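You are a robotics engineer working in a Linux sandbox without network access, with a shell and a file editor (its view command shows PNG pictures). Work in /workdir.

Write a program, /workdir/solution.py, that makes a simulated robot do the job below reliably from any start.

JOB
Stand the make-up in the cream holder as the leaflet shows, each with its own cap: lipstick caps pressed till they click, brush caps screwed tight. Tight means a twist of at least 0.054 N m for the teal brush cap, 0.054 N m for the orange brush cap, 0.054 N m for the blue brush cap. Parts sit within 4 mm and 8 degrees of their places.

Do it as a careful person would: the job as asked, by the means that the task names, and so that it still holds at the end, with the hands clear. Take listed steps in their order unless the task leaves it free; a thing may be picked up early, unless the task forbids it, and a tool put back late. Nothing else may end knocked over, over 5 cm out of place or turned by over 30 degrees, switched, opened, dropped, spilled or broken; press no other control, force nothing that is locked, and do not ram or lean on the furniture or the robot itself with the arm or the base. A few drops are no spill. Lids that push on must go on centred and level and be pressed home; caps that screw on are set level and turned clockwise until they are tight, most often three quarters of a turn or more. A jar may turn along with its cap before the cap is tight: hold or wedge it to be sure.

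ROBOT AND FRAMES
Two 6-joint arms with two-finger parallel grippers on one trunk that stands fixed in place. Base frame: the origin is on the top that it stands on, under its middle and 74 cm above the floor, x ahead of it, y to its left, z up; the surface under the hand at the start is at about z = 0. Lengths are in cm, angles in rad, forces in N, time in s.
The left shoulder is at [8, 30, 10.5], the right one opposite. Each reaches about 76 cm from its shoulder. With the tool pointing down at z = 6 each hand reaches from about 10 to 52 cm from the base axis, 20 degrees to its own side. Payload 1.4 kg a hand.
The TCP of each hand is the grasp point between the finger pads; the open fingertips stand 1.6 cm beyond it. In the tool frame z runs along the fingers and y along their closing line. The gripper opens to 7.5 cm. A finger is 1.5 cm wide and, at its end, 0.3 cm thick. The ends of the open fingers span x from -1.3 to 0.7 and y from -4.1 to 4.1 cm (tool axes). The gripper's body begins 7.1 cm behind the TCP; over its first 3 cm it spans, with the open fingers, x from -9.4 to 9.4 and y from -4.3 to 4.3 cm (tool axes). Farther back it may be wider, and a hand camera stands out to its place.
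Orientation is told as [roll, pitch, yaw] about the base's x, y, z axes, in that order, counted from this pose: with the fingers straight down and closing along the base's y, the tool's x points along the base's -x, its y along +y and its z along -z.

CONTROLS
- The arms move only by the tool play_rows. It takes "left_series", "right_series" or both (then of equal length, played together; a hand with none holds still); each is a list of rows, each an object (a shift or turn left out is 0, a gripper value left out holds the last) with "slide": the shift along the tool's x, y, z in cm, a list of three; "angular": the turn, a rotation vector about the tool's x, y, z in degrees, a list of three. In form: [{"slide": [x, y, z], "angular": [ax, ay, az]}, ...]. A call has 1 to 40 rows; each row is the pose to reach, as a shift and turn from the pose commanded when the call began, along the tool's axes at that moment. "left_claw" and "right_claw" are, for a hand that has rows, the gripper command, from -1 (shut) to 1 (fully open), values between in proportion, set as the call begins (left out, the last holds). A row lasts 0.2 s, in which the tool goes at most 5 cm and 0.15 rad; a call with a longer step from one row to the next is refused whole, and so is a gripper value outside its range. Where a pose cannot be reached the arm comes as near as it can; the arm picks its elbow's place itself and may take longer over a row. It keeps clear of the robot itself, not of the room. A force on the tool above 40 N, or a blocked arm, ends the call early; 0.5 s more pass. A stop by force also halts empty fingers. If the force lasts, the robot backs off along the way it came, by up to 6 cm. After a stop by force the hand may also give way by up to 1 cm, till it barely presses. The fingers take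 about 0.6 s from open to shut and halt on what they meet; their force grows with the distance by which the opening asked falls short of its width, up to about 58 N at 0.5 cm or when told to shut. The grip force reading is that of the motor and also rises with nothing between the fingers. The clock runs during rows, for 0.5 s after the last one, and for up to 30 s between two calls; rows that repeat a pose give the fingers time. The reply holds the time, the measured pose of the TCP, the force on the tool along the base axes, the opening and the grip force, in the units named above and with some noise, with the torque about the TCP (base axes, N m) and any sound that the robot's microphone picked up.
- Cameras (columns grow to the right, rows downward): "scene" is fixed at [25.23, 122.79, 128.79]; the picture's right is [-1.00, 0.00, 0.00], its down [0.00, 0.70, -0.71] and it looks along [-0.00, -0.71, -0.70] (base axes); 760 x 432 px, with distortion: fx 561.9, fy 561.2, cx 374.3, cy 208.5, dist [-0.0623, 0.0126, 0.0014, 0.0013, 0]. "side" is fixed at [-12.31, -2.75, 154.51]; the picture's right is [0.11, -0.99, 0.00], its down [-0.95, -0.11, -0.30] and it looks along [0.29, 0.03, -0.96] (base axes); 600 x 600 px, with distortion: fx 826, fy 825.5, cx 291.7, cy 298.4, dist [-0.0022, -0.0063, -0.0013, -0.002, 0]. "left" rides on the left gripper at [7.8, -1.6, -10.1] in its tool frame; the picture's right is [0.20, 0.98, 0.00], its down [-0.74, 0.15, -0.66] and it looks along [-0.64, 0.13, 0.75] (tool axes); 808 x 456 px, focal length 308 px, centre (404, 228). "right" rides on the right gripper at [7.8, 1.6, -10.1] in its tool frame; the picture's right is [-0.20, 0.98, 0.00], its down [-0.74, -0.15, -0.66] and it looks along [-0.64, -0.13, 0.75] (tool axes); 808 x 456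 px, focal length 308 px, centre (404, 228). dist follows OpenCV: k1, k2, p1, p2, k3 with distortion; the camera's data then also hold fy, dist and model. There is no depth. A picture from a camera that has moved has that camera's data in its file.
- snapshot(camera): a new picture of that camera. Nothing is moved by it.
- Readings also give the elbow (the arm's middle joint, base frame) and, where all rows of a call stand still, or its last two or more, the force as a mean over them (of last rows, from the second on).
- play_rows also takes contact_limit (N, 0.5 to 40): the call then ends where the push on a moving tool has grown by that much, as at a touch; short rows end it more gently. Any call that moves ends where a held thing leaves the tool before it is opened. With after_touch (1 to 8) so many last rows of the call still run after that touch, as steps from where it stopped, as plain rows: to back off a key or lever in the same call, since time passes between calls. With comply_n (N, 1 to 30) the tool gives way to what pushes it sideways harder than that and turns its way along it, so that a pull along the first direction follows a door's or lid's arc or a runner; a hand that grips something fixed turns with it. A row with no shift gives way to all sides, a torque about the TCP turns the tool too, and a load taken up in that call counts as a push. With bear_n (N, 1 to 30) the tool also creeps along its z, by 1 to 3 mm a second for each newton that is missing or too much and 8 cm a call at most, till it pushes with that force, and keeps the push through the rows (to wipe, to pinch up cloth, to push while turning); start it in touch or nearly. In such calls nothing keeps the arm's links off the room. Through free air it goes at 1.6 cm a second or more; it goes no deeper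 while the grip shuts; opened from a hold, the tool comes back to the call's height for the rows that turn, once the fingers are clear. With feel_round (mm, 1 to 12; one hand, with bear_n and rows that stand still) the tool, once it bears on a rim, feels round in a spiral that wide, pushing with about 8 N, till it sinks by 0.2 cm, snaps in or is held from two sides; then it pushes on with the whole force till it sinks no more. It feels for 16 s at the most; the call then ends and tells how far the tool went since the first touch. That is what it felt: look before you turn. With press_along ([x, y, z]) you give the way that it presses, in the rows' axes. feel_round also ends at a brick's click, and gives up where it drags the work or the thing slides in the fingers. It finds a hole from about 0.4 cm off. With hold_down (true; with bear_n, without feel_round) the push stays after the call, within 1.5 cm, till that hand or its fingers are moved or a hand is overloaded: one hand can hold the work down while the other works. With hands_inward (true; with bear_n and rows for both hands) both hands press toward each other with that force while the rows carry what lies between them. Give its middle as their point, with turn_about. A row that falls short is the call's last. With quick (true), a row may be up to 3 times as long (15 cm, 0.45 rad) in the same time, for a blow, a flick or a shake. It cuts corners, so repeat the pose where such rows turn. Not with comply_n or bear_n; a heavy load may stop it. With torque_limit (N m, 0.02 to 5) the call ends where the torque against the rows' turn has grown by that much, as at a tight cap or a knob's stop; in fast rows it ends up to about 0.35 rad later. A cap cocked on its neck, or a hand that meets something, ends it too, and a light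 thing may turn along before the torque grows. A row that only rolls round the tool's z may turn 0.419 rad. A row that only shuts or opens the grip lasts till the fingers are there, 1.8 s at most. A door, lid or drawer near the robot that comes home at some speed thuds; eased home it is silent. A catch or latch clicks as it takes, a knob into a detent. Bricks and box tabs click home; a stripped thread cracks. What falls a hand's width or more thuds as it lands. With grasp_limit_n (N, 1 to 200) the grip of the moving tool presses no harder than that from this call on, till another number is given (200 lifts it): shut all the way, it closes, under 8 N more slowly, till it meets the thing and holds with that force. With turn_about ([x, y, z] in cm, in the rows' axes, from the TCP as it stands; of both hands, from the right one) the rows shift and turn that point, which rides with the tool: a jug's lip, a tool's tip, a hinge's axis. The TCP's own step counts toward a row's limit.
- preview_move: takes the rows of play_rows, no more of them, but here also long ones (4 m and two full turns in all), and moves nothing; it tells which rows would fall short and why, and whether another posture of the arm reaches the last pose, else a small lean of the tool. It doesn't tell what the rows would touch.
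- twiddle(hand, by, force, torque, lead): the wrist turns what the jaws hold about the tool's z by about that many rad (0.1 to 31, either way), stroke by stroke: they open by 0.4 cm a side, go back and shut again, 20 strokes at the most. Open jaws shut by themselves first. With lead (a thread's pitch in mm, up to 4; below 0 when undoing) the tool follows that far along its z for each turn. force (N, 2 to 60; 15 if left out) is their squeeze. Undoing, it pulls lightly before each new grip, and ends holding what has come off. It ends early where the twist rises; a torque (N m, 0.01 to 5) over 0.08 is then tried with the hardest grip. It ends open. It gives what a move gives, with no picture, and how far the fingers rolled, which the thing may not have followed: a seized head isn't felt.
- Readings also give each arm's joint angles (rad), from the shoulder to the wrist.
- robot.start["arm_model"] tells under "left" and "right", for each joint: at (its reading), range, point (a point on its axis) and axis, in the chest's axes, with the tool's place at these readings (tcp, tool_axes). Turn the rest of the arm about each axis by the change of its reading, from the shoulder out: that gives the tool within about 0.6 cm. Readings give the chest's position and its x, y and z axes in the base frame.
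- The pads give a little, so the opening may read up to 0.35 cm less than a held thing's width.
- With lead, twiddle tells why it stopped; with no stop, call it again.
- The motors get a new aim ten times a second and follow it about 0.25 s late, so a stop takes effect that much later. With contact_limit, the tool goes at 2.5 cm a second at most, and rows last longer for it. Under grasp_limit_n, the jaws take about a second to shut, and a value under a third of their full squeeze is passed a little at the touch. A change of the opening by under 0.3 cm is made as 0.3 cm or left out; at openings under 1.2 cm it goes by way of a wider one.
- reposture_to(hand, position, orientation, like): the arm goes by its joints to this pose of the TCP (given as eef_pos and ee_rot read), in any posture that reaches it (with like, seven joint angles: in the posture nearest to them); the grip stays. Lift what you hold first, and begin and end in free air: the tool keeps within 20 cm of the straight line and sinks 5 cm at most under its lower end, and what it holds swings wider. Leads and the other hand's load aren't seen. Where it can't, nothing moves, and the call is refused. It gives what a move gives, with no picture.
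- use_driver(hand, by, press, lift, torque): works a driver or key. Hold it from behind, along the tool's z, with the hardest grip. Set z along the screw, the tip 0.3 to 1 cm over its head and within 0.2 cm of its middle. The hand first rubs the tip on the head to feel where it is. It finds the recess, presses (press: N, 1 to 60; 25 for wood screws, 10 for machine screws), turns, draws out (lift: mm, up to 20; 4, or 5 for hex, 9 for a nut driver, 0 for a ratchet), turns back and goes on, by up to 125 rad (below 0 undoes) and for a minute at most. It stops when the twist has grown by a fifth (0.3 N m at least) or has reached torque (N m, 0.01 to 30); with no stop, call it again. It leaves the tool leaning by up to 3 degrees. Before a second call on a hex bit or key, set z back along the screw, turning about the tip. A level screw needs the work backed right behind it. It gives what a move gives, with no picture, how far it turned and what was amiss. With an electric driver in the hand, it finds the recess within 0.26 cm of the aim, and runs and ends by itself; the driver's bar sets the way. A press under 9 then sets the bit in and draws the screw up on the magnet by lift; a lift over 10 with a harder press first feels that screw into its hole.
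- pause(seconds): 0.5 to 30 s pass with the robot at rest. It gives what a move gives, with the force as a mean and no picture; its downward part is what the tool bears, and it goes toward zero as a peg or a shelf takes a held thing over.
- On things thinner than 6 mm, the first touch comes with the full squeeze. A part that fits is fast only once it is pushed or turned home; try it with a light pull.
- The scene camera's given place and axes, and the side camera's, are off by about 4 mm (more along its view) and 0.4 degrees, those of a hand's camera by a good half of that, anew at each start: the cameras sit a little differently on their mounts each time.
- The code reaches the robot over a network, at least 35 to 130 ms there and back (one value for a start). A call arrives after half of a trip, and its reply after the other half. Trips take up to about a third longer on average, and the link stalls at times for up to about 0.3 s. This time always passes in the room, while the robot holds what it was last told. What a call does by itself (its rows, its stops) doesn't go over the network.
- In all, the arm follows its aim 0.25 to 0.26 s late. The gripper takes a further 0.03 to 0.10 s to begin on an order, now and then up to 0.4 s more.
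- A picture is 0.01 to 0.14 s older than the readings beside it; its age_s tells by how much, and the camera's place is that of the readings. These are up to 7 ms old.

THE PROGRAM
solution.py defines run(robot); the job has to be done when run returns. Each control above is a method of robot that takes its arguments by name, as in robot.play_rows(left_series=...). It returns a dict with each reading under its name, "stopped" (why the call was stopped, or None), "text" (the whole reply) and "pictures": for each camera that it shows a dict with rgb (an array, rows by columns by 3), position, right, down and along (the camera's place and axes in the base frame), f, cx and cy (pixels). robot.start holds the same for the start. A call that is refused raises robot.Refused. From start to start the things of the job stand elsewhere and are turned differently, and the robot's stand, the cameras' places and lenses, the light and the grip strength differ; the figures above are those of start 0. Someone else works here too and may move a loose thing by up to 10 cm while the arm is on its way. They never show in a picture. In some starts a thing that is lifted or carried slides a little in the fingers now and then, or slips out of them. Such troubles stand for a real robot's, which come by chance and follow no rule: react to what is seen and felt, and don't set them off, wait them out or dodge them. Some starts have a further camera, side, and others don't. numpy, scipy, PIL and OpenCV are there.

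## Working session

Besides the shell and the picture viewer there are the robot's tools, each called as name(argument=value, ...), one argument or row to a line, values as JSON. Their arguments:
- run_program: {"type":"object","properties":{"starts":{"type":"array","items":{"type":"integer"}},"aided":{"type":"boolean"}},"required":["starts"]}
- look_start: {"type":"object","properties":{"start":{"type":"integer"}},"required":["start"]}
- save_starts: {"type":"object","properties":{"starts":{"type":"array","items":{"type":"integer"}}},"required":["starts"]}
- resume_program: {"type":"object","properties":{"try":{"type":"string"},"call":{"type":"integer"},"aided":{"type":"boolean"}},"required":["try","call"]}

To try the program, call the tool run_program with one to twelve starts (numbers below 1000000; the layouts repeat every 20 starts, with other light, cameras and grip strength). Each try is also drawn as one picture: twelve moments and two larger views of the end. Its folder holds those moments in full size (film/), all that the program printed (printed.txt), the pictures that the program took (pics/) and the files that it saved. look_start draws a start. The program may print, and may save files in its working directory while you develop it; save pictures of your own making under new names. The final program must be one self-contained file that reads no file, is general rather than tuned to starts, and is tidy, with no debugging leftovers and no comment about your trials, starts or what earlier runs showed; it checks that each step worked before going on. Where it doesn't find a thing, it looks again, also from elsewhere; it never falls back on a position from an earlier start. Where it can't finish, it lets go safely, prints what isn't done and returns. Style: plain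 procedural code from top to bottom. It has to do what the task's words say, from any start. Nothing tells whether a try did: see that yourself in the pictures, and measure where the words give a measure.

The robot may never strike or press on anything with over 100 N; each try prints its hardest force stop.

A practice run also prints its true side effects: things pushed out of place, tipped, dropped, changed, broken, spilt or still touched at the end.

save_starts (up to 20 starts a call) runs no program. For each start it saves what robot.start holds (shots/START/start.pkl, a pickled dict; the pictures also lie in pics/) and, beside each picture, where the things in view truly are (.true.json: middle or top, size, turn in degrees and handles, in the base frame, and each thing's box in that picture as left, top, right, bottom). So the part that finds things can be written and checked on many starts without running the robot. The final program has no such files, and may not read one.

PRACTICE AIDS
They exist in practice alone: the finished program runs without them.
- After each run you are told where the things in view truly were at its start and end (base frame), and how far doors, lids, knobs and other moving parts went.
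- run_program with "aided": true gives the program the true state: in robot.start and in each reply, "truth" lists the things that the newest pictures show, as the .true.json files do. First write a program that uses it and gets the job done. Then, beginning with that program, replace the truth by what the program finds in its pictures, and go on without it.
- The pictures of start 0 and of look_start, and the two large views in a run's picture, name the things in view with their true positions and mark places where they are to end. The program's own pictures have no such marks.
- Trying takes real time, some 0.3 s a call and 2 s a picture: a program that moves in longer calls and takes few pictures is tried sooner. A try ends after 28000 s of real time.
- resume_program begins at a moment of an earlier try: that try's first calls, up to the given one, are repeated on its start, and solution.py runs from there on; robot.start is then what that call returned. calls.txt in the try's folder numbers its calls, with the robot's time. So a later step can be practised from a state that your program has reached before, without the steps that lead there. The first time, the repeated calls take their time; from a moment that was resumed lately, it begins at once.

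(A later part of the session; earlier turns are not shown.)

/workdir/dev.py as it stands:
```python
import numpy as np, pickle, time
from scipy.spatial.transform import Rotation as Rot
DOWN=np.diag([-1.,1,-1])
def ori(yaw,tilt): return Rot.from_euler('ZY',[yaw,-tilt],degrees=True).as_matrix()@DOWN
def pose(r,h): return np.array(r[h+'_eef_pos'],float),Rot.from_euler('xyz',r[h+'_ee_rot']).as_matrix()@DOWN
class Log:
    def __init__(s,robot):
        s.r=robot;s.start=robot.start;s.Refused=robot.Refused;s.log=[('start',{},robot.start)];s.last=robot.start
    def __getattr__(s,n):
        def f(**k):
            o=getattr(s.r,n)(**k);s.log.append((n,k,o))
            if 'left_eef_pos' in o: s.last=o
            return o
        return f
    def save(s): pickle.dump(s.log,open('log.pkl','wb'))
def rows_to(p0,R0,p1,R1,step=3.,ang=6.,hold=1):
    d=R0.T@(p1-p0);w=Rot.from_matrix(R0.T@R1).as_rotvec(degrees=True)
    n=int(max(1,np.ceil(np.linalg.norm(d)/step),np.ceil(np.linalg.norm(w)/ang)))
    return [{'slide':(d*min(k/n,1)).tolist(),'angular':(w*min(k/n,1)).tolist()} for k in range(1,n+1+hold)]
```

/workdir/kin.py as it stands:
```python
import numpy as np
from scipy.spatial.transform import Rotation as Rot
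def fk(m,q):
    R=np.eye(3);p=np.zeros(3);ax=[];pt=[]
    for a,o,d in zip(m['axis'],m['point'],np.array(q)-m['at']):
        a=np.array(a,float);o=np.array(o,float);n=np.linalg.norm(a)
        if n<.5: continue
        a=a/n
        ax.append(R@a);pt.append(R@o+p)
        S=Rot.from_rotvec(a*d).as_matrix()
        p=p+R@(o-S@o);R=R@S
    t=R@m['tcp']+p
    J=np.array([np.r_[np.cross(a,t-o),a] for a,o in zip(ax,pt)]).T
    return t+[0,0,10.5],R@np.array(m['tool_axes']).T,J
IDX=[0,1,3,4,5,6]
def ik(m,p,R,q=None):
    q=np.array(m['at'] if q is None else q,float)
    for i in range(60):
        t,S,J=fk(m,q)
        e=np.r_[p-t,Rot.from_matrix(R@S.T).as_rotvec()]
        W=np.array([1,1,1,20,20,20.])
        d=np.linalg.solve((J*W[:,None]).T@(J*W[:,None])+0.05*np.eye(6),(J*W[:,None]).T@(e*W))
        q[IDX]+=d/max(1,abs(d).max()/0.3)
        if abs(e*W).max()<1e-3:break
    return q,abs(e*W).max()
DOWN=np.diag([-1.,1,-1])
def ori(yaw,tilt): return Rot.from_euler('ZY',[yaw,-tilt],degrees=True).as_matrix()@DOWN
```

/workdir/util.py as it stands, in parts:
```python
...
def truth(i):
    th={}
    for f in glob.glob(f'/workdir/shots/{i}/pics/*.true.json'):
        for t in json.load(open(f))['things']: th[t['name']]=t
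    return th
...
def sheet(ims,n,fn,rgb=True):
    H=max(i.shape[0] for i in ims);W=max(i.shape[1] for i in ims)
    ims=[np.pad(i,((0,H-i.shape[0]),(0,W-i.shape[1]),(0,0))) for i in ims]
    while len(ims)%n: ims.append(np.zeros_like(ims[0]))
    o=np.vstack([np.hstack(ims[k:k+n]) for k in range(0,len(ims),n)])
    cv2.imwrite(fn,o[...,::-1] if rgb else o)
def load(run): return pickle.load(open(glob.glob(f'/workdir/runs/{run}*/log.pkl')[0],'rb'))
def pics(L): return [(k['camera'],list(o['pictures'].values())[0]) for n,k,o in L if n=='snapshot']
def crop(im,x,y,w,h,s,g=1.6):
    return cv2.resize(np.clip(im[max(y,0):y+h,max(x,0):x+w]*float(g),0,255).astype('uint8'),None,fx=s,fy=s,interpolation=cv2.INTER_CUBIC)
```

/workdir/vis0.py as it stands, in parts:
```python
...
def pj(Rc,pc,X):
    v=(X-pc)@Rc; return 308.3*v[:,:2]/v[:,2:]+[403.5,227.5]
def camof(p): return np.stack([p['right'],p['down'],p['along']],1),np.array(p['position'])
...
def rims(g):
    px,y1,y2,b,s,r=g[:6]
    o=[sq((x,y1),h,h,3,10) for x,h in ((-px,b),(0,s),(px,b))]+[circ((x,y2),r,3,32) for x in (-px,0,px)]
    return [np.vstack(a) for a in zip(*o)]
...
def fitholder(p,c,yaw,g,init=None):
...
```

run_program(
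  starts=[4,5,6,9],
  aided=true,
)

```text
start 4: the program ran to its end; ended at 160 s after 154 calls; force stops 0; side effects: none; picture: runs/005_start4/film.png
truly, at the start (base frame, cm): cream make-up holder middle [32.1, -2.5, 1.5], turned -73.0 degrees; red lipstick middle [29.1, 13.5, 3.6], turned -89.0 degrees; pink lipstick middle [28.8, 24.3, 3.6], turned -89.0 degrees; purple lipstick middle [28.9, 18.9, 3.6], turned -89.0 degrees; teal nail varnish middle [37.9, 19.1, 2.6], turned -99.0 degrees; orange lip gloss middle [38.1, 13.7, 3.7], turned -87.0 degrees; blue nail varnish middle [37.8, 24.5, 2.6], turned -75.0 degrees; red lipstick cap middle [27.9, -24.1, 2.5], turned 91.0 degrees; pink lipstick cap middle [28.0, -29.5, 2.5], turned 91.0 degrees; purple lipstick cap middle [27.9, -18.7, 2.5], turned 91.0 degrees; teal brush cap middle [37.0, -29.4, 5.7], turned 91.0 degrees; orange brush cap middle [36.9, -18.6, 4.6], turned 91.0 degrees; blue brush cap middle [36.9, -24.0, 5.7], turned 91.0 degrees; grey cap tray middle [32.4, -24.0, 2.5], turned -89.0 degrees; blue make-up tray middle [33.4, 19.0, 0.7], turned -89.0 degrees; white laundry basket middle [29.3, 44.2, 3.0], turned 0.0 degrees
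truly, at the end (base frame, cm): cream make-up holder middle [32.1, -2.5, 1.5], turned -73.0 degrees; red lipstick middle [29.1, 13.5, 3.6], turned -89.0 degrees; pink lipstick middle [28.8, 24.3, 3.6], turned -89.0 degrees; purple lipstick middle [28.9, 18.9, 3.6], turned -89.0 degrees; teal nail varnish middle [37.9, 19.1, 2.6], turned -99.0 degrees; orange lip gloss middle [38.1, 13.7, 3.7], turned -87.0 degrees; blue nail varnish middle [37.8, 24.5, 2.6], turned -75.0 degrees; red lipstick cap middle [27.9, -24.1, 2.5], turned 91.0 degrees; pink lipstick cap middle [28.0, -29.5, 2.5], turned 91.0 degrees; purple lipstick cap middle [27.9, -18.7, 2.5], turned 91.0 degrees; teal brush cap middle [37.0, -29.4, 5.7], turned 91.0 degrees; orange brush cap middle [36.9, -18.6, 4.6], turned 91.0 degrees; blue brush cap middle [36.9, -24.0, 5.7], turned 91.0 degrees; grey cap tray middle [32.4, -24.0, 2.5], turned -89.0 degrees; blue make-up tray middle [33.4, 19.0, 0.7], turned -89.0 degrees; white laundry basket middle [29.3, 44.2, 3.0], turned 0.0 degrees
t 1 6 [-0.08  0.64 -0.46] [-0.4 -0.7  0. ]
left 1 5 [-0.1   0.62 -0.46] [-0.4 -0.7  0. ]
left 1 4 [-0.16  0.6  -0.47] [-0.4 -0.7 -0.1]
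left 1 3 [-0.08  0.51 -0.36] [-0.6 -0.8 -0.1]
left 1 2 [-0.11  0.48 -0.36] [-0.6 -0.8 -0.1]
left 1 1 [-0.01  0.32 -0.28] [-0.8 -1.  -0.1]
left 1 0 [ 0.07  0.14 -0.2 ] [-0.9 -1.1 -0.1]
left 2 1 [ 0.07  0.21 -0.2 ] [-0.8 -1.  -0.1]
left 2 2 [ 0.03  0.18 -0.1 ] [-0.8 -1.  -0.1]
left 2 3 [0.03 0.11 0.07] [-0.9 -1.1 -0.1]
left 2 4 [0.06 0.13 0.28] [-0.9 -1.1 -0.1]
left 2 5 [0.05 0.15 0.34] [-0.9 -1.1 -0.1]
left 2 6 [0.06 0.17 0.44] [-0.8 -1.1 -0.1]
left 2 5 [0.03 0.14 0.39] [-0.8 -1.  -0.1]
left 2 4 [0.01 0.14 0.36] [-0.8 -1.  -0.1]
left 2 3 [0.01 0.16 0.18] [-0.8 -1.  -0.1]
left 2 2 [-0.01  0.18  0.05] [-0.7 -0.9 -0.1]
left 2 1 [ 0.04  0.15 -0.02] [-0.8 -1.  -0.1]
left 2 0 [ 0.02  0.15 -0.03] [-0.8 -1.  -0.1]
right 0 1 [ 0.01  0.02 -0.28] [-0.4  0.2 -0. ]
right 0 2 [ 0.13  0.04 -0.17] [-0.2 -0.  -0.1]
right 0 3 [ 0.27  0.03 -0.13] [-0.1 -0.1 -0.1]
right 0 4 [ 0.34  0.04 -0.02] [ 0.  -0.2 -0.1]
right 0 5 [0.45 0.04 0.  ] [ 0.1 -0.4 -0.1]
right 0 6 [ 0.62 -0.    0.08] [ 0.1 -0.4 -0.1]
right 0 5 [0.6  0.02 0.08] [ 0.1 -0.4 -0. ]
right 0 4 [0.57 0.01 0.03] [ 0.1 -0.4 -0. ]
right 0 3 [0.44 0.03 0.04] [ 0.  -0.2  0. ]
right 0 2 [ 0.37 -0.02 -0.12] [-0.1 -0.1  0.1]
right 0 1 [ 0.36 -0.05 -0.13] [-0.1 -0.1  0.1]
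right 0 0 [ 0.21 -0.09 -0.15] [-0.2 -0.   0.1]
right 1 1 [ 0.13 -0.01 -0.14] [-0.2 -0.   0.1]
right 1 2 [ 0.13  0.01 -0.13] [-0.2 -0.   0.1]
right 1 3 [ 0.07  0.06 -0.11] [-0.2 -0.   0.1]
right 1 4 [ 0.04  0.16 -0.09] [-0.1 -0.   0.1]
right 1 5 [0.05 0.32 0.06] [ 0.2 -0.2  0.1]
right 1 6 [0.09 0.39 0.03] [ 0.2 -0.2  0.1]
right 1 5 [0.09 0.39 0.03] [ 0.2 -0.2  0.1]
right 1 4 [0.14 0.34 0.01] [ 0.2 -0.2  0. ]
right 1 3 [0.12 0.35 0.03] [ 0.2 -0.2  0. ]
right 1 2 [0.15 0.29 0.02] [ 0.1 -0.1 -0.1]
right 1 1 [ 0.12  0.18 -0.07] [ 0.  -0.  -0.1]
right 1 0 [ 0.08  0.07 -0.11] [-0.2 -0.  -0.1]
right 2 1 [ 0.06  0.06 -0.1 ] [-0.2 -0.  -0.1]
right 2 2 [ 0.01  0.03 -0.09] [-0.3  0.1 -0.1]
right 2 3 [0.05 0.06 0.07] [-0.2  0.1 -0.1]
right 2 4 [-0.    0.03  0.12] [-0.3  0.1 -0.2]
right 2 5 [-0.02  0.11  0.28] [-0.1  0.  -0. ]
right 2 6 [0.01 0.03 0.36] [-0.2  0.1 -0.1]
right 2 5 [-0.    0.04  0.36] [-0.2  0.1 -0.1]
right 2 4 [0.01 0.03 0.35] [-0.2  0.1 -0.1]
right 2 3 [0.01 0.03 0.23] [-0.3  0.1 -0.1]
right 2 2 [-0.    0.02  0.17] [-0.2  0.1 -0.1]
right 2 1 [-0.01  0.01 -0.02] [-0.3  0.1 -0.1]
right 2 0 [ 0.03  0.02 -0.07] [-0.3  0.1 -0.1]

start 5: the program ran to its end; ended at 171 s after 154 calls; force stops 0; side effects: none; picture: runs/005_start5/film.png
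truly, at the start (base frame, cm): cream make-up holder middle [26.7, -3.4, 1.5], turned 16.0 degrees; red lipstick middle [25.0, 10.7, 3.6], turned -88.0 degrees; pink lipstick middle [24.6, 21.5, 3.6], turned -88.0 degrees; purple lipstick middle [24.8, 16.1, 3.6], turned -88.0 degrees; teal nail varnish middle [33.8, 16.4, 2.6], turned -98.0 degrees; orange lip gloss middle [34.0, 11.0, 3.7], turned -86.0 degrees; blue nail varnish middle [33.6, 21.8, 2.6], turned -74.0 degrees; red lipstick cap middle [26.4, -23.5, 2.5], turned 84.0 degrees; pink lipstick cap middle [25.9, -28.9, 2.5], turned 84.0 degrees; purple lipstick cap middle [27.0, -18.2, 2.5], turned 84.0 degrees; teal brush cap middle [34.8, -29.9, 5.7], turned 84.0 degrees; orange brush cap middle [36.0, -19.1, 4.6], turned 84.0 degrees; blue brush cap middle [35.4, -24.5, 5.7], turned 84.0 degrees; grey cap tray middle [30.9, -24.0, 2.5], turned -96.0 degrees; blue make-up tray middle [29.3, 16.2, 0.7], turned -88.0 degrees; white laundry basket middle [29.3, 44.2, 3.0], turned 0.0 degrees
truly, at the end (base frame, cm): cream make-up holder middle [26.7, -3.4, 1.5], turned 16.0 degrees; red lipstick middle [25.0, 10.7, 3.6], turned -88.0 degrees; pink lipstick middle [24.6, 21.5, 3.6], turned -88.0 degrees; purple lipstick middle [24.8, 16.1, 3.6], turned -88.0 degrees; teal nail varnish middle [33.8, 16.4, 2.6], turned -98.0 degrees; orange lip gloss middle [34.0, 11.0, 3.7], turned -86.0 degrees; blue nail varnish middle [33.6, 21.8, 2.6], turned -74.0 degrees; red lipstick cap middle [26.4, -23.5, 2.5], turned 84.0 degrees; pink lipstick cap middle [25.9, -28.9, 2.5], turned 84.0 degrees; purple lipstick cap middle [27.0, -18.2, 2.5], turned 84.0 degrees; teal brush cap middle [34.8, -29.9, 5.7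], turned 84.0 degrees; orange brush cap middle [36.0, -19.1, 4.6], turned 84.0 degrees; blue brush cap middle [35.4, -24.5, 5.7], turned 84.0 degrees; grey cap tray middle [30.9, -24.0, 2.5], turned -96.0 degrees; blue make-up tray middle [29.3, 16.2, 0.7], turned -88.0 degrees; white laundry basket middle [29.3, 44.2, 3.0], turned 0.0 degrees
.1 -0.1]
left 1 6 [ 0.04  0.59 -0.2 ] [ 0.3  0.1 -0.1]
left 1 5 [-0.    0.56 -0.2 ] [ 0.3  0.1 -0.1]
left 1 4 [-0.05  0.49 -0.16] [ 0.3  0.1 -0.1]
left 1 3 [-0.05  0.5  -0.16] [ 0.3  0.1 -0.1]
left 1 2 [0.09 0.31 0.06] [-0.1 -0.2 -0.3]
left 1 1 [0.14 0.19 0.1 ] [-0.2 -0.3 -0.3]
left 1 0 [0.07 0.15 0.11] [-0.2 -0.3 -0.3]
left 2 1 [0.12 0.12 0.2 ] [-0.3 -0.3 -0.3]
left 2 2 [0.14 0.07 0.28] [-0.3 -0.3 -0.3]
left 2 3 [0.1  0.11 0.29] [-0.1 -0.2 -0.3]
left 2 4 [0.09 0.08 0.45] [-0.2 -0.3 -0.3]
left 2 5 [0.08 0.14 0.5 ] [-0.1 -0.2 -0.3]
left 2 6 [0.12 0.11 0.74] [-0.2 -0.3 -0.3]
left 2 5 [0.12 0.11 0.75] [-0.2 -0.3 -0.3]
left 2 4 [0.14 0.07 0.64] [-0.3 -0.3 -0.2]
left 2 3 [0.13 0.08 0.55] [-0.3 -0.3 -0.2]
left 2 2 [0.12 0.07 0.45] [-0.2 -0.2 -0.2]
left 2 1 [0.11 0.09 0.28] [-0.1 -0.2 -0.1]
left 2 0 [0.1  0.11 0.1 ] [-0.  -0.2 -0.1]
right 0 1 [ 0.03 -0.04 -0.08] [-0.3 -0.1 -0.2]
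right 0 2 [ 0.03 -0.04 -0.08] [-0.3 -0.1 -0.2]
right 0 3 [ 0.12 -0.05 -0.07] [-0.3 -0.1 -0.2]
right 0 4 [ 0.29 -0.12 -0.03] [-0.3 -0.2 -0.3]
right 0 5 [ 0.36 -0.15 -0.03] [-0.3 -0.2 -0.3]
right 0 6 [ 0.45 -0.11 -0.05] [-0.3 -0.2 -0.3]
right 0 5 [ 0.44 -0.11 -0.05] [-0.3 -0.2 -0.3]
right 0 4 [ 0.41 -0.09 -0.05] [-0.2 -0.3 -0.2]
right 0 3 [ 0.33 -0.1  -0.09] [-0.3 -0.2 -0.2]
right 0 2 [ 0.33 -0.1  -0.09] [-0.3 -0.2 -0.2]
right 0 1 [ 0.28 -0.07 -0.06] [-0.3 -0.2 -0.1]
right 0 0 [ 0.17 -0.03 -0.05] [-0.3 -0.2 -0.1]
right 1 1 [ 0.12  0.01 -0.05] [-0.3 -0.2 -0. ]
right 1 2 [ 0.08  0.08 -0.05] [-0.3 -0.2 -0. ]
right 1 3 [0.08 0.19 0.02] [-0.1 -0.3 -0.1]
right 1 4 [0.08 0.19 0.02] [-0.1 -0.3 -0.1]
right 1 5 [0.05 0.38 0.  ] [-0.1 -0.2 -0.1]
right 1 6 [ 0.06  0.4  -0.01] [-0.1 -0.2 -0.1]
right 1 5 [ 0.07  0.39 -0.01] [-0.1 -0.2 -0.1]
right 1 4 [ 0.08  0.35 -0.04] [-0.1 -0.2 -0.1]
right 1 3 [ 0.08  0.35 -0.04] [-0.1 -0.2 -0.1]
right 1 2 [ 0.08  0.32 -0.02] [-0.1 -0.3 -0.1]
right 1 1 [ 0.09  0.19 -0.1 ] [-0.3 -0.2 -0.2]
right 1 0 [ 0.02  0.09 -0.19] [-0.3 -0.1 -0.2]
right 2 1 [-0.01  0.05 -0.15] [-0.3 -0.1 -0.2]
right 2 2 [ 0.02  0.04 -0.11] [-0.3 -0.1 -0.2]
right 2 3 [ 0.03 -0.04 -0.01] [-0.3 -0.1 -0.2]
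right 2 4 [0.06 0.02 0.16] [-0.3 -0.2 -0.2]
right 2 5 [ 0.01 -0.    0.21] [-0.3 -0.1 -0.2]
right 2 6 [0.02 0.01 0.37] [-0.3 -0.1 -0.2]
right 2 5 [ 0.04 -0.    0.37] [-0.3 -0.1 -0.2]
right 2 4 [0.06 0.01 0.37] [-0.3 -0.2 -0.2]
right 2 3 [0.05 0.03 0.29] [-0.3 -0.2 -0.2]
right 2 2 [0.05 0.03 0.15] [-0.3 -0.2 -0.2]
right 2 1 [0.04 0.01 0.02] [-0.3 -0.2 -0.2]
right 2 0 [0.05 0.02 0.02] [-0.2 -0.2 -0.2]

start 6: the program ran to its end; ended at 170 s after 154 calls; force stops 0; side effects: none; picture: runs/005_start6/film.png
truly, at the start (base frame, cm): cream make-up holder middle [35.3, -1.8, 1.5], turned 117.0 degrees; red lipstick middle [27.3, 14.3, 3.6], turned -90.0 degrees; pink lipstick middle [27.3, 25.1, 3.6], turned -90.0 degrees; purple lipstick middle [27.3, 19.7, 3.6], turned -90.0 degrees; teal nail varnish middle [36.3, 19.7, 2.6], turned -100.0 degrees; orange lip gloss middle [36.3, 14.3, 3.7], turned -88.0 degrees; blue nail varnish middle [36.3, 25.1, 2.6], turned -76.0 degrees; red lipstick cap middle [27.3, -25.3, 2.5], turned 90.0 degrees; pink lipstick cap middle [27.3, -30.7, 2.5], turned 90.0 degrees; purple lipstick cap middle [27.3, -19.9, 2.5], turned 90.0 degrees; teal brush cap middle [36.3, -30.7, 5.7], turned 90.0 degrees; orange brush cap middle [36.3, -19.9, 4.6], turned 90.0 degrees; blue brush cap middle [36.3, -25.3, 5.7], turned 90.0 degrees; grey cap tray middle [31.8, -25.3, 2.5], turned -90.0 degrees; blue make-up tray middle [31.8, 19.7, 0.7], turned -90.0 degrees; white laundry basket middle [29.3, 44.2, 3.0], turned 0.0 degrees
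truly, at the end (base frame, cm): cream make-up holder middle [35.3, -1.8, 1.5], turned 117.0 degrees; red lipstick middle [27.3, 14.3, 3.6], turned -90.0 degrees; pink lipstick middle [27.3, 25.1, 3.6], turned -90.0 degrees; purple lipstick middle [27.3, 19.7, 3.6], turned -90.0 degrees; teal nail varnish middle [36.3, 19.7, 2.6], turned -100.0 degrees; orange lip gloss middle [36.3, 14.3, 3.7], turned -88.0 degrees; blue nail varnish middle [36.3, 25.1, 2.6], turned -76.0 degrees; red lipstick cap middle [27.3, -25.3, 2.5], turned 90.0 degrees; pink lipstick cap middle [27.3, -30.7, 2.5], turned 90.0 degrees; purple lipstick cap middle [27.3, -19.9, 2.5], turned 90.0 degrees; teal brush cap middle [36.3, -30.7, 5.7], turned 90.0 degrees; orange brush cap middle [36.3, -19.9, 4.6], turned 90.0 degrees; blue brush cap middle [36.3, -25.3, 5.7], turned 90.0 degrees; grey cap tray middle [31.8, -25.3, 2.5], turned -90.0 degrees; blue make-up tray middle [31.8, 19.7, 0.7], turned -90.0 degrees; white laundry basket middle [29.3, 44.2, 3.0], turned 0.0 degrees
.08  0.53 -0.74] [-1.6 -1.8  0.2]
left 1 5 [ 0.08  0.53 -0.75] [-1.6 -1.8  0.2]
left 1 4 [ 0.05  0.5  -0.75] [-1.6 -1.8  0. ]
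left 1 3 [ 0.09  0.37 -0.58] [-1.8 -2.   0. ]
left 1 2 [ 0.06  0.32 -0.58] [-1.8 -2.  -0.1]
left 1 1 [ 0.04  0.28 -0.57] [-1.8 -2.  -0.1]
left 1 0 [ 0.13  0.11 -0.52] [-1.9 -2.2 -0.1]
left 2 1 [ 0.2   0.07 -0.36] [-2.1 -2.3 -0.1]
left 2 2 [ 0.12  0.04 -0.37] [-2.  -2.2 -0.1]
left 2 3 [ 0.16  0.01 -0.22] [-2.1 -2.3 -0.1]
left 2 4 [ 0.19  0.01 -0.03] [-2.1 -2.3 -0.1]
left 2 5 [0.2  0.01 0.05] [-2.1 -2.3 -0.1]
left 2 6 [0.15 0.05 0.05] [-2.  -2.3 -0.1]
left 2 5 [0.16 0.06 0.05] [-2.  -2.3 -0.1]
left 2 4 [0.15 0.02 0.07] [-2.  -2.3 -0.1]
left 2 3 [0.17 0.01 0.02] [-2.  -2.3 -0.1]
left 2 2 [ 0.09  0.05 -0.32] [-1.9 -2.1 -0.1]
left 2 1 [ 0.17  0.08 -0.31] [-2.  -2.1  0. ]
left 2 0 [ 0.13 -0.03 -0.42] [-2.1 -2.1 -0.1]
right 0 1 [-0.05  0.11 -0.06] [-0.2  0.2 -0.1]
right 0 2 [0.14 0.04 0.03] [-0.1 -0.1 -0.1]
right 0 3 [0.18 0.   0.04] [-0.1 -0.1 -0.1]
right 0 4 [0.19 0.   0.01] [-0.1 -0.1 -0.1]
right 0 5 [0.43 0.03 0.06] [-0.  -0.1 -0.1]
right 0 6 [0.48 0.07 0.03] [-0.  -0.1 -0.1]
right 0 5 [0.48 0.07 0.03] [-0.  -0.1 -0.1]
right 0 4 [0.44 0.09 0.  ] [-0.1 -0.1 -0.1]
right 0 3 [0.43 0.1  0.  ] [-0.1 -0.1 -0.1]
right 0 2 [ 0.25  0.04 -0.13] [-0.3  0.1 -0. ]
right 0 1 [ 0.14 -0.03 -0.14] [-0.3  0.2 -0. ]
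right 0 0 [ 0.07 -0.05 -0.19] [-0.4  0.2  0.1]
right 1 1 [ 0.08 -0.05 -0.19] [-0.4  0.2  0.1]
right 1 2 [ 0.04 -0.01 -0.19] [-0.4  0.2  0.1]
right 1 3 [ 0.03  0.12 -0.15] [-0.3  0.2  0.1]
right 1 4 [-0.01  0.22 -0.1 ] [-0.2  0.2  0.1]
right 1 5 [0.05 0.36 0.07] [ 0.  -0.   0.1]
right 1 6 [0.13 0.46 0.03] [ 0.  -0.   0.1]
right 1 5 [0.15 0.44 0.04] [ 0.1 -0.1  0.1]
right 1 4 [0.11 0.44 0.  ] [ 0.  -0.   0.1]
right 1 3 [ 0.06  0.29 -0.1 ] [-0.2  0.2 -0. ]
right 1 2 [ 0.06  0.25 -0.11] [-0.2  0.2 -0. ]
right 1 1 [ 0.05  0.14 -0.18] [-0.2  0.2 -0. ]
right 1 0 [ 0.01  0.11 -0.22] [-0.3  0.3 -0.1]
right 2 1 [-0.02  0.07 -0.18] [-0.3  0.3 -0.1]
right 2 2 [-0.04  0.03 -0.16] [-0.3  0.3 -0. ]
right 2 3 [-0.05 -0.02 -0.14] [-0.3  0.4 -0. ]
right 2 4 [0.03 0.05 0.21] [-0.2  0.2 -0.1]
right 2 5 [-0.01  0.02  0.26] [-0.2  0.2 -0.1]
right 2 6 [-0.03 -0.02  0.35] [-0.3  0.3  0. ]
right 2 5 [-0.03 -0.01  0.35] [-0.3  0.3  0. ]
right 2 4 [-0.02  0.01  0.32] [-0.3  0.3  0. ]
right 2 3 [-0.04  0.03  0.24] [-0.3  0.3  0. ]
right 2 2 [-0.01  0.03  0.13] [-0.3  0.3  0. ]
right 2 1 [-0.08 -0.05 -0.05] [-0.3  0.3  0. ]
right 2 0 [-0.04 -0.09 -0.06] [-0.3  0.3 -0.1]

start 9: the program ran to its end; ended at 173 s after 154 calls; force stops 0; side effects: none; picture: runs/005_start9/film.png
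truly, at the start (base frame, cm): cream make-up holder middle [27.8, -2.7, 1.5], turned 54.0 degrees; red lipstick middle [27.3, 14.3, 3.6], turned -90.0 degrees; pink lipstick middle [27.3, 25.1, 3.6], turned -90.0 degrees; purple lipstick middle [27.3, 19.7, 3.6], turned -90.0 degrees; teal nail varnish middle [36.3, 19.7, 2.6], turned -100.0 degrees; orange lip gloss middle [36.3, 14.3, 3.7], turned -88.0 degrees; blue nail varnish middle [36.3, 25.1, 2.6], turned -76.0 degrees; red lipstick cap middle [27.3, -25.3, 2.5], turned 90.0 degrees; pink lipstick cap middle [27.3, -30.7, 2.5], turned 90.0 degrees; purple lipstick cap middle [27.3, -19.9, 2.5], turned 90.0 degrees; teal brush cap middle [36.3, -30.7, 5.7], turned 90.0 degrees; orange brush cap middle [36.3, -19.9, 4.6], turned 90.0 degrees; blue brush cap middle [36.3, -25.3, 5.7], turned 90.0 degrees; grey cap tray middle [31.8, -25.3, 2.5], turned -90.0 degrees; blue make-up tray middle [31.8, 19.7, 0.7], turned -90.0 degrees; white laundry basket middle [29.3, 44.2, 3.0], turned 0.0 degrees
truly, at the end (base frame, cm): cream make-up holder middle [27.8, -2.7, 1.5], turned 54.0 degrees; red lipstick middle [27.3, 14.3, 3.6], turned -90.0 degrees; pink lipstick middle [27.3, 25.1, 3.6], turned -90.0 degrees; purple lipstick middle [27.3, 19.7, 3.6], turned -90.0 degrees; teal nail varnish middle [36.3, 19.7, 2.6], turned -100.0 degrees; orange lip gloss middle [36.3, 14.3, 3.7], turned -88.0 degrees; blue nail varnish middle [36.3, 25.1, 2.6], turned -76.0 degrees; red lipstick cap middle [27.3, -25.3, 2.5], turned 90.0 degrees; pink lipstick cap middle [27.3, -30.7, 2.5], turned 90.0 degrees; purple lipstick cap middle [27.3, -19.9, 2.5], turned 90.0 degrees; teal brush cap middle [36.3, -30.7, 5.7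], turned 90.0 degrees; orange brush cap middle [36.3, -19.9, 4.6], turned 90.0 degrees; blue brush cap middle [36.3, -25.3, 5.7], turned 90.0 degrees; grey cap tray middle [31.8, -25.3, 2.5], turned -90.0 degrees; blue make-up tray middle [31.8, 19.7, 0.7], turned -90.0 degrees; white laundry basket middle [29.3, 44.2, 3.0], turned 0.0 degrees
t 1 6 [ 0.09  0.64 -0.17] [ 0.4  0.1 -0. ]
left 1 5 [ 0.06  0.61 -0.17] [ 0.4  0.1 -0. ]
left 1 4 [ 0.    0.57 -0.16] [ 0.4  0.1 -0.2]
left 1 3 [0.07 0.4  0.01] [ 0.1 -0.1 -0.3]
left 1 2 [0.06 0.4  0.03] [ 0.1 -0.1 -0.3]
left 1 1 [0.16 0.25 0.07] [-0.  -0.2 -0.3]
left 1 0 [0.16 0.17 0.07] [-0.1 -0.2 -0.3]
left 2 1 [0.16 0.17 0.07] [-0.1 -0.2 -0.3]
left 2 2 [0.07 0.12 0.28] [-0.1 -0.1 -0.2]
left 2 3 [0.09 0.1  0.43] [-0.2 -0.2 -0.2]
left 2 4 [0.1  0.12 0.47] [-0.1 -0.2 -0.2]
left 2 5 [0.13 0.07 0.59] [-0.1 -0.2 -0. ]
left 2 6 [0.1  0.02 0.72] [-0.1 -0.2 -0.2]
left 2 5 [0.11 0.02 0.72] [-0.1 -0.2 -0.2]
left 2 4 [0.12 0.03 0.72] [-0.1 -0.2 -0.2]
left 2 3 [0.04 0.07 0.55] [ 0.1 -0.1 -0.2]
left 2 2 [0.05 0.09 0.29] [ 0.1 -0.1  0. ]
left 2 1 [0.03 0.09 0.18] [ 0.1 -0.   0. ]
left 2 0 [0.04 0.08 0.05] [ 0.1 -0.   0. ]
right 0 1 [ 0.08  0.02 -0.14] [-0.4  0.1 -0.2]
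right 0 2 [ 0.09 -0.02 -0.14] [-0.4  0.1 -0.2]
right 0 3 [ 0.19 -0.08 -0.13] [-0.4  0.1 -0.2]
right 0 4 [ 0.25 -0.16 -0.13] [-0.4  0.1 -0.2]
right 0 5 [ 0.32 -0.09 -0.08] [-0.3 -0.1 -0.2]
right 0 6 [ 0.52 -0.1   0.02] [-0.2 -0.2 -0.2]
right 0 5 [ 0.5  -0.07  0.02] [-0.2 -0.2 -0.2]
right 0 4 [ 0.48 -0.06  0.03] [-0.2 -0.2 -0.2]
right 0 3 [0.42 0.01 0.02] [-0.2 -0.2 -0.1]
right 0 2 [0.39 0.04 0.02] [-0.1 -0.2 -0.1]
right 0 1 [ 0.3  -0.01 -0.12] [-0.3 -0.  -0.1]
right 0 0 [ 0.3  -0.01 -0.11] [-0.3 -0.  -0.1]
right 1 1 [ 0.18  0.08 -0.11] [-0.3 -0.  -0.1]
right 1 2 [ 0.18  0.09 -0.12] [-0.3 -0.  -0.1]
right 1 3 [ 0.06  0.17 -0.11] [-0.3  0.   0.1]
right 1 4 [ 0.11  0.21 -0.03] [-0.2 -0.1  0.1]
right 1 5 [ 0.05  0.32 -0.05] [-0.1 -0.   0.1]
right 1 6 [0.06 0.4  0.03] [-0.1 -0.1  0.1]
right 1 5 [0.06 0.38 0.03] [-0.1 -0.1  0.1]
right 1 4 [0.06 0.38 0.04] [-0.1 -0.1  0.1]
right 1 3 [ 0.08  0.34 -0.04] [-0.1 -0.  -0. ]
right 1 2 [ 0.02  0.25 -0.09] [-0.3  0.1 -0. ]
right 1 1 [ 0.03  0.24 -0.09] [-0.3  0.1 -0. ]
right 1 0 [-0.02  0.12 -0.08] [-0.2  0.1 -0.1]
right 2 1 [-0.02  0.12 -0.08] [-0.2  0.1 -0.1]
right 2 2 [-0.08  0.04 -0.04] [-0.5  0.2 -0.1]
right 2 3 [-0.08  0.    0.02] [-0.5  0.2 -0.1]
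right 2 4 [-0.13 -0.02  0.04] [-0.6  0.3 -0.1]
right 2 5 [-0.04  0.    0.17] [-0.5  0.2 -0.1]
right 2 6 [-0.06 -0.01  0.32] [-0.5  0.2 -0.1]
right 2 5 [-0.07  0.    0.31] [-0.5  0.2 -0.1]
right 2 4 [-0.05  0.04  0.31] [-0.4  0.2 -0.1]
right 2 3 [ 0.   -0.02  0.24] [-0.4  0.2 -0.1]
right 2 2 [-0.01  0.01  0.19] [-0.3  0.1 -0.1]
right 2 1 [ 0.02 -0.03  0.05] [-0.4  0.2 -0.1]
right 2 0 [-0.01  0.01 -0.08] [-0.3  0.1 -0.1]
```

```bash
cd /workdir; python3 -c "
from util import *
L=load('005_start4')
P=[p['rgb'] for c,p in pics(L)]
print([(o['left_gripper_width'],o['left_gripper_force']) for n,k,o in L if 'left_claw' in k])
sheet([crop(P[i],250,130,310,260,2,2.5) for i in (2,3,4,18,19,20)],3,'v/a.png')
"
cat > t2.py <<'E'
from vis0 import *
from kin import *
import dev
g=[5.4,2.7,-2.7,1.767,1.314,1.378]
for st in (4,5,6,9):
  L=load(f'005_start{st}');S=L[0][2];H=truth(st)['cream make-up holder'];i=-1
  for n,k,o in L:
    if 'left_eef_pos' in o: last=o
    if n=='snapshot':
        i+=1
        if i%16<10: continue
        h=k['camera'];p=o['pictures'][h];f=fitholder(p,H['centre'],H['yaw'],g)
        t,R=dev.pose(last,h);Rc,pc=camof(p);q=np.array(last[h+'_joint angles'])
        tf,Rf,J=fk(S['arm_model'][h],q)
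        M=(R.T@Rc,R.T@(pc-t))
        Rt=f['cam'][0]@M[0].T;tt=f['cam'][1]-Rt@M[1]
        e=np.r_[tt-t,Rot.from_matrix(Rt@R.T).as_rotvec()]
        print(st,h,f['ok'].sum(),round(f['rms'],2),(tt-t).round(2),np.degrees(e[3:]).round(2),'dq',np.degrees(np.linalg.solve(J,e)).round(2))
E
python3 t2.py
```

```text
[(7.5, 0.1), (4.99, 0.1), (3.01, 0.1), (1.9, 0.0), (0.0, 40.1), (7.42, 0.1)]
4 left 173 0.4 [-0.09  0.25 -0.46] [ 0.95 -0.53  1.62] dq [ 0.29 -0.3   1.46 -0.76  1.46  1.6 ]
4 left 172 0.39 [-0.19  0.15 -0.4 ] [ 0.97 -0.58  1.48] dq [ 0.54 -0.24  1.24 -0.59  1.55  1.67]
4 left 174 0.4 [-0.07  0.27 -0.42] [ 1.   -0.58  1.75] dq [ 0.31 -0.27  1.32 -0.63  1.57  1.7 ]
4 left 172 0.38 [-0.21  0.14 -0.47] [ 1.02 -0.55  1.38] dq [ 0.55 -0.22  1.35 -0.7   1.52  1.6 ]
4 left 173 0.38 [-0.05  0.29 -0.46] [ 0.92 -0.46  1.73] dq [ 0.21 -0.24  1.36 -0.68  1.42  1.6 ]
4 left 174 0.4 [-0.19  0.16 -0.43] [ 0.94 -0.66  1.46] dq [ 0.56 -0.32  1.42 -0.76  1.63  1.63]
4 right 199 0.49 [-0.13 -0.48 -0.01] [ 1.88  1.09 -1.12] dq [-1.33 -1.61  2.19 -1.2  -2.08  0.31]
4 right 199 0.5 [-0.28 -0.35 -0.01] [ 1.75  0.96 -0.92] dq [-0.95 -1.6   2.14 -1.15 -1.85  0.47]
4 right 202 0.49 [-0.28 -0.36 -0.  ] [ 1.64  0.95 -0.88] dq [-0.91 -1.55  2.09 -1.07 -1.77  0.42]
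4 right 193 0.49 [-0.14 -0.48 -0.03] [ 1.7   0.94 -1.23] dq [-1.22 -1.58  2.15 -1.15 -1.78  0.51]
4 right 196 0.48 [-0.15 -0.46 -0.01] [ 1.83  1.05 -1.09] dq [-1.27 -1.59  2.16 -1.18 -2.    0.33]
4 right 192 0.47 [-0.26 -0.37 -0.02] [ 1.72  1.   -0.94] dq [-0.99 -1.56  2.14 -1.14 -1.86  0.44]
5 left 208 0.17 [-0.23  0.89 -0.57] [0.18 2.12 0.39] dq [-1.18 -0.83  2.35 -0.24 -1.85 -0.34]
5 left 207 0.16 [-0.37  0.84 -0.56] [0.19 2.03 0.17] dq [-0.93 -0.95  2.47 -0.29 -1.76 -0.3 ]
5 left 207 0.16 [-0.21  0.94 -0.56] [0.21 2.05 0.42] dq [-1.21 -0.91  2.4  -0.23 -1.78 -0.34]
5 left 208 0.16 [-0.34  0.83 -0.57] [0.2  2.07 0.12] dq [-0.97 -0.86  2.38 -0.27 -1.82 -0.39]
5 left 208 0.15 [-0.19  0.93 -0.58] [0.24 2.12 0.45] dq [-1.25 -0.81  2.32 -0.19 -1.83 -0.35]
5 left 208 0.16 [-0.36  0.85 -0.53] [0.21 2.07 0.16] dq [-0.95 -0.9   2.33 -0.15 -1.8  -0.33]
5 right 142 0.46 [-0.33  0.15  0.13] [ 2.29 -0.78  0.7 ] dq [ 0.19 -2.31  2.53 -2.51 -0.89 -0.29]
5 right 143 0.47 [-0.38  0.17  0.13] [ 2.43 -0.75  0.92] dq [ 0.22 -2.43  2.66 -2.6  -1.06 -0.44]
5 right 140 0.47 [-0.37  0.23  0.1 ] [ 2.33 -0.78  1.  ] dq [ 0.32 -2.27  2.53 -2.58 -0.97 -0.45]
5 right 145 0.47 [-0.3   0.1   0.12] [ 2.27 -0.86  0.55] dq [ 0.14 -2.38  2.6  -2.54 -0.8  -0.21]
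5 right 136 0.46 [-0.25  0.11  0.14] [ 2.4  -0.79  0.75] dq [ 0.02 -2.35  2.56 -2.59 -1.01 -0.47]
5 right 139 0.44 [-0.38  0.2   0.1 ] [ 2.32 -0.75  0.97] dq [ 0.31 -2.3   2.56 -2.56 -0.96 -0.43]
6 left 187 0.42 [-0.48  0.28 -0.05] [-0.75  0.95  1.72] dq [-0.27 -1.36  2.21 -0.77 -0.8   1.71]
6 left 183 0.41 [-0.62  0.16 -0.02] [-0.7   0.84  1.58] dq [ 0.04 -1.39  2.16 -0.71 -0.62  1.85]
6 left 192 0.44 [-0.46  0.32 -0.02] [-0.75  0.94  1.75] dq [-0.32 -1.35  2.09 -0.64 -0.78  1.7 ]
6 left 191 0.43 [-0.58  0.16 -0.04] [-0.69  1.06  1.5 ] dq [-0.08 -1.16  1.85 -0.5  -0.85  1.69]
6 left 186 0.41 [-0.59  0.23 -0.03] [-0.72  0.93  1.56] dq [-0.06 -1.34  2.04 -0.6  -0.66  1.78]
6 left 190 0.42 [-0.56  0.27 -0.03] [-0.77  0.88  1.59] dq [-0.14 -1.41  2.13 -0.69 -0.66  1.75]
6 right 188 0.49 [-0.02 -0.34  0.11] [-0.48 -0.56  1.31] dq [-0.02 -0.67  0.72 -0.11  0.38 -1.47]
6 right 188 0.49 [-0.12 -0.22  0.11] [-0.51 -0.66  1.49] dq [ 0.25 -0.71  0.76 -0.18  0.47 -1.42]
6 right 184 0.46 [-0.1  -0.25  0.13] [-0.41 -0.59  1.57] dq [ 0.15 -0.73  0.76 -0.17  0.31 -1.56]
6 right 183 0.47 [-0.01 -0.38  0.1 ] [-0.42 -0.65  1.25] dq [-0.06 -0.83  0.95 -0.3   0.38 -1.46]
6 right 184 0.47 [ 0.   -0.34  0.13] [-0.49 -0.67  1.26] dq [-0.01 -0.69  0.69 -0.14  0.45 -1.44]
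6 right 189 0.49 [-0.13 -0.24  0.11] [-0.48 -0.63  1.53] dq [ 0.23 -0.74  0.81 -0.18  0.42 -1.46]
9 left 216 0.34 [-0.38 -0.11 -0.42] [ 0.57 -1.06  0.11] dq [ 1.1  -0.45  1.57 -1.24  1.46  0.86]
9 left 216 0.32 [-0.48 -0.16 -0.4 ] [ 0.57 -1.16 -0.08] dq [ 1.31 -0.51  1.62 -1.27  1.57  0.85]
9 left 215 0.33 [-0.32 -0.05 -0.39] [ 0.63 -1.15  0.2 ] dq [ 1.03 -0.47  1.53 -1.17  1.59  0.85]
9 left 216 0.32 [-0.5  -0.16 -0.41] [ 0.56 -1.02 -0.17] dq [ 1.28 -0.47  1.58 -1.21  1.41  0.78]
9 left 216 0.33 [-0.3  -0.06 -0.44] [ 0.61 -1.04  0.15] dq [ 0.95 -0.41  1.56 -1.24  1.45  0.76]
9 left 216 0.32 [-0.47 -0.15 -0.38] [ 0.55 -1.17 -0.09] dq [ 1.29 -0.56  1.63 -1.26  1.55  0.83]
9 right 174 0.51 [ 0.5  -0.98 -0.48] [-2.73  1.26  1.12] dq [-1.31  1.76 -1.22  2.4   0.1  -2.54]
9 right 166 0.44 [ 0.39 -0.87 -0.5 ] [-2.82  1.1   1.07] dq [-0.98  1.75 -1.13  2.29  0.33 -2.22]
9 right 179 0.48 [ 0.41 -0.89 -0.5 ] [-2.6  1.4  1.5] dq [-1.21  1.76 -1.18  2.34 -0.19 -2.75]
9 right 163 0.46 [ 0.53 -1.02 -0.46] [-2.77  1.17  0.84] dq [-1.38  1.7  -1.18  2.37  0.21 -2.35]
9 right 167 0.5 [ 0.53 -0.99 -0.47] [-2.74  1.29  1.18] dq [-1.39  1.77 -1.27  2.44 -0.   -2.66]
9 right 175 0.49 [ 0.43 -0.93 -0.51] [-2.71  1.28  1.32] dq [-1.2   1.72 -1.1   2.29  0.02 -2.61]
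```

View /workdir/v/a.png

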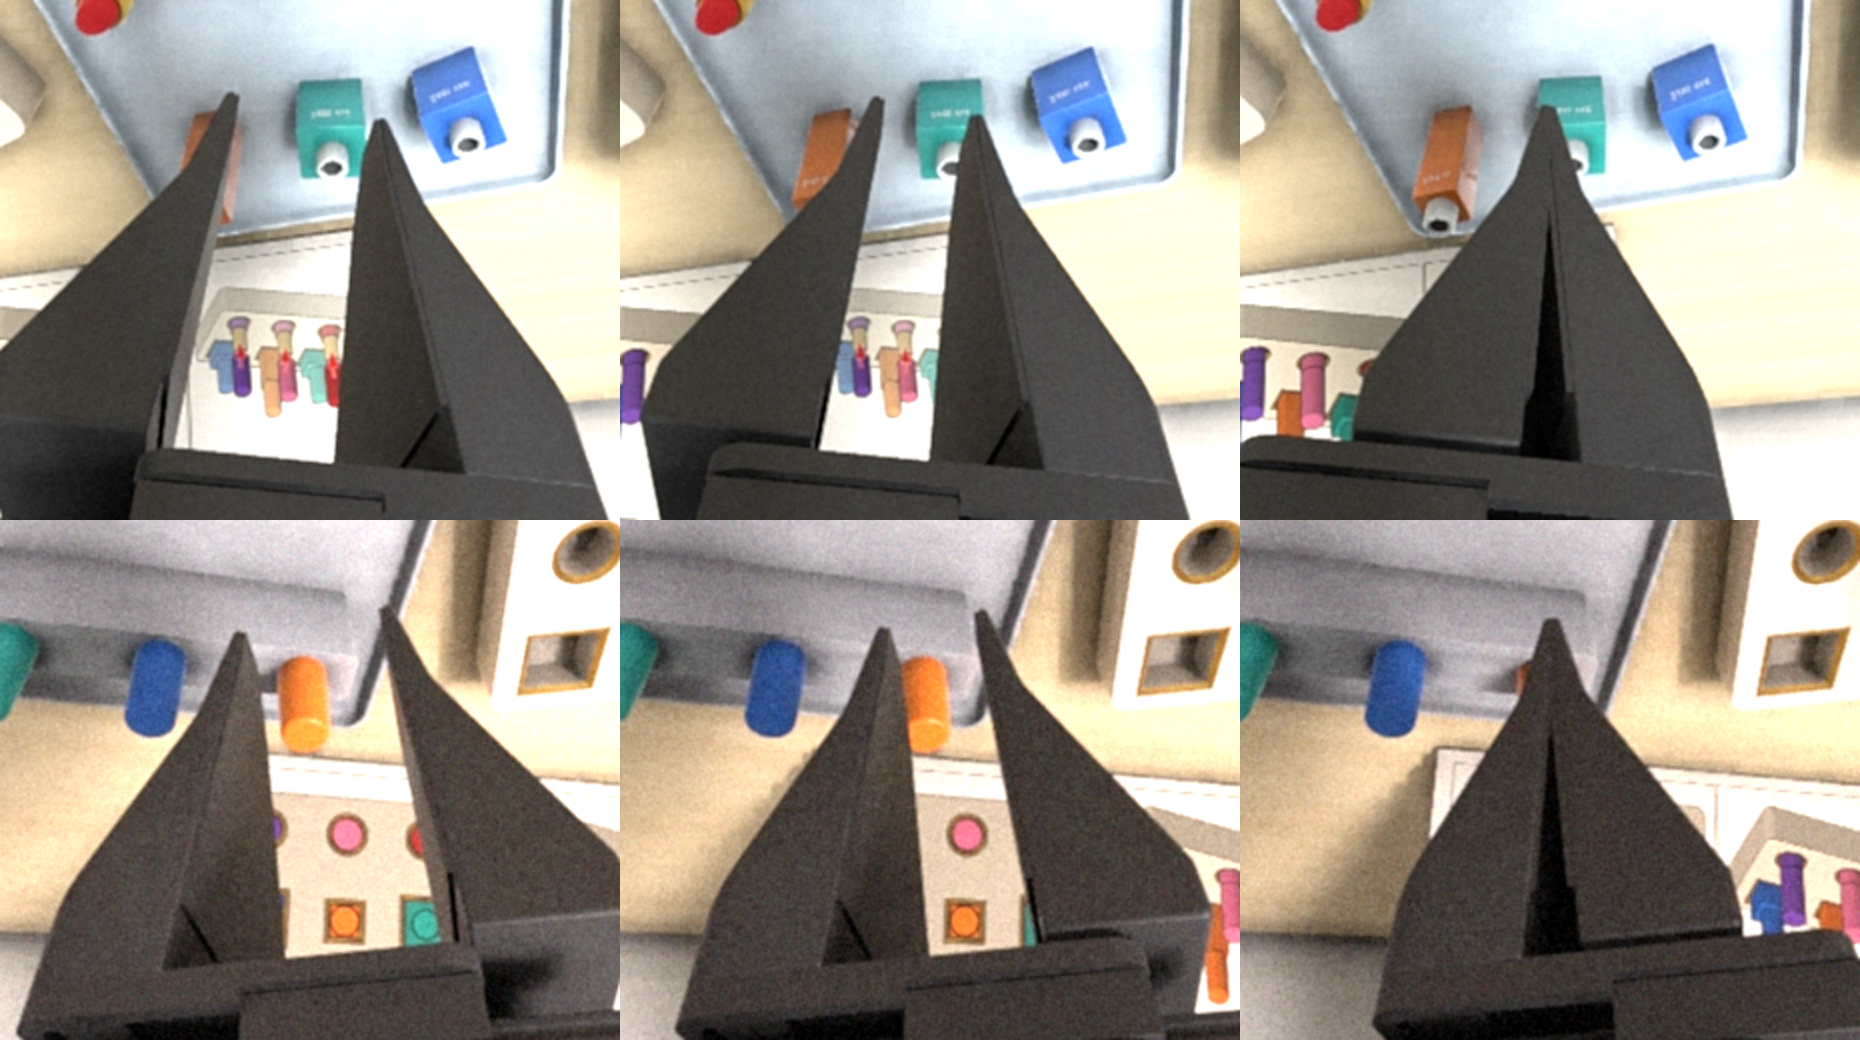

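```bash
cd /workdir; cat > t4.py <<'E'
from vis0 import *
g=[5.4,2.7,-2.7,1.767,1.314,1.378]
for st in (4,5,6,9):
  L=load(f'005_start{st}');H=truth(st)['cream make-up holder'];PP=pics(L)
  for h,o in (('left',0),('right',16)):
    F=[fitholder(PP[o+i][1],H['centre'],H['yaw'],g) for i in (0,5,6,7,8,9,10,12)]
    F=[f for f in F if f['ok'].sum()>130]
    Q=rims(g)[0]
    out=[]
    for mode in ([0,0,0],[1,0,0],[1,1,0],[1,1,1]):
      def res(v):
        o=[];b,df,k1=v[:3]*mode
        for k,f in enumerate(F):
            X=Q@f['Rh'].T+f['ph'];u=(pj(*f['camf'](v[3+6*k:9+6*k]),X)-[403.5,227.5])
            u=u*(1+df+k1*((u/308.3)**2).sum(1))[:,None]+[403.5,227.5]
            o.append((((u-f['e'])*f['n']).sum(1)+b)[f['ok']])
        return np.r_[np.concatenate(o),v[:3]*.01]
      r=least_squares(res,np.r_[0,0,0,np.concatenate([f['x'] for f in F])],loss='soft_l1',f_scale=.3);out.append((r.x[:3].round(3).tolist(),np.std(r.fun).round(3).item()))
    print(st,h,len(F),out)
E
python3 t4.py;  python3 -c "
from util import *
ims=[]
for st,i in ((4,10),(4,26),(5,10),(5,26),(6,26),(9,26)):
    ims.append(crop(pics(load(f'005_start{st}'))[i][1]['rgb'],330,40,130,100,4.6,2))
sheet(ims,3,'v/a.png')
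"
```

```text
4 left 4 [([0.0, 0.0, 0.0], 0.31), ([0.453, 0.0, -0.0], 0.192), ([0.454, 0.001, -0.0], 0.192), ([0.452, -0.003, -0.003], 0.191)]
4 right 4 [([0.0, 0.0, 0.0], 0.34), ([0.547, 0.0, 0.0], 0.193), ([0.55, 0.005, 0.0], 0.191), ([0.554, 0.008, 0.003], 0.19)]
5 left 6 [([0.0, 0.0, 0.0], 0.209), ([0.042, 0.0, 0.0], 0.208), ([0.042, -0.001, 0.0], 0.208), ([0.042, 0.0, 0.001], 0.208)]
5 right 3 [([0.0, 0.0, 0.0], 0.37), ([0.559, -0.0, 0.0], 0.237), ([0.551, -0.007, -0.0], 0.229), ([0.546, -0.004, 0.003], 0.228)]
6 left 5 [([0.0, 0.0, 0.0], 0.325), ([0.315, -0.0, -0.0], 0.298), ([0.311, -0.004, 0.0], 0.297), ([0.31, -0.005, -0.001], 0.297)]
6 right 3 [([0.0, 0.0, 0.0], 0.359), ([0.556, -0.0, -0.0], 0.213), ([0.548, 0.006, 0.0], 0.21), ([0.547, 0.011, 0.004], 0.209)]
9 left 5 [([0.0, 0.0, 0.0], 0.216), ([0.303, 0.0, -0.0], 0.168), ([0.302, 0.001, -0.0], 0.168), ([0.302, 0.003, 0.002], 0.167)]
9 right 3 [([0.0, 0.0, 0.0], 0.335), ([0.479, 0.0, -0.0], 0.232), ([0.484, 0.003, 0.0], 0.232), ([0.478, -0.002, -0.005], 0.229)]/workdir/vis0.py:68: RuntimeWarning: Mean of empty slice.
  return dict(x=x,cam=cam(x),ok=ok2,e=e,n=n,rms=np.sqrt((r.fun[:-6][abs(r.fun[:-6])<1]**2).mean()),Rh=Rh,ph=ph,camf=cam)
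numpy/_core/_methods.py:144: RuntimeWarning: invalid value encountered in scalar divide
  ret = ret.dtype.type(ret / rcount)
```

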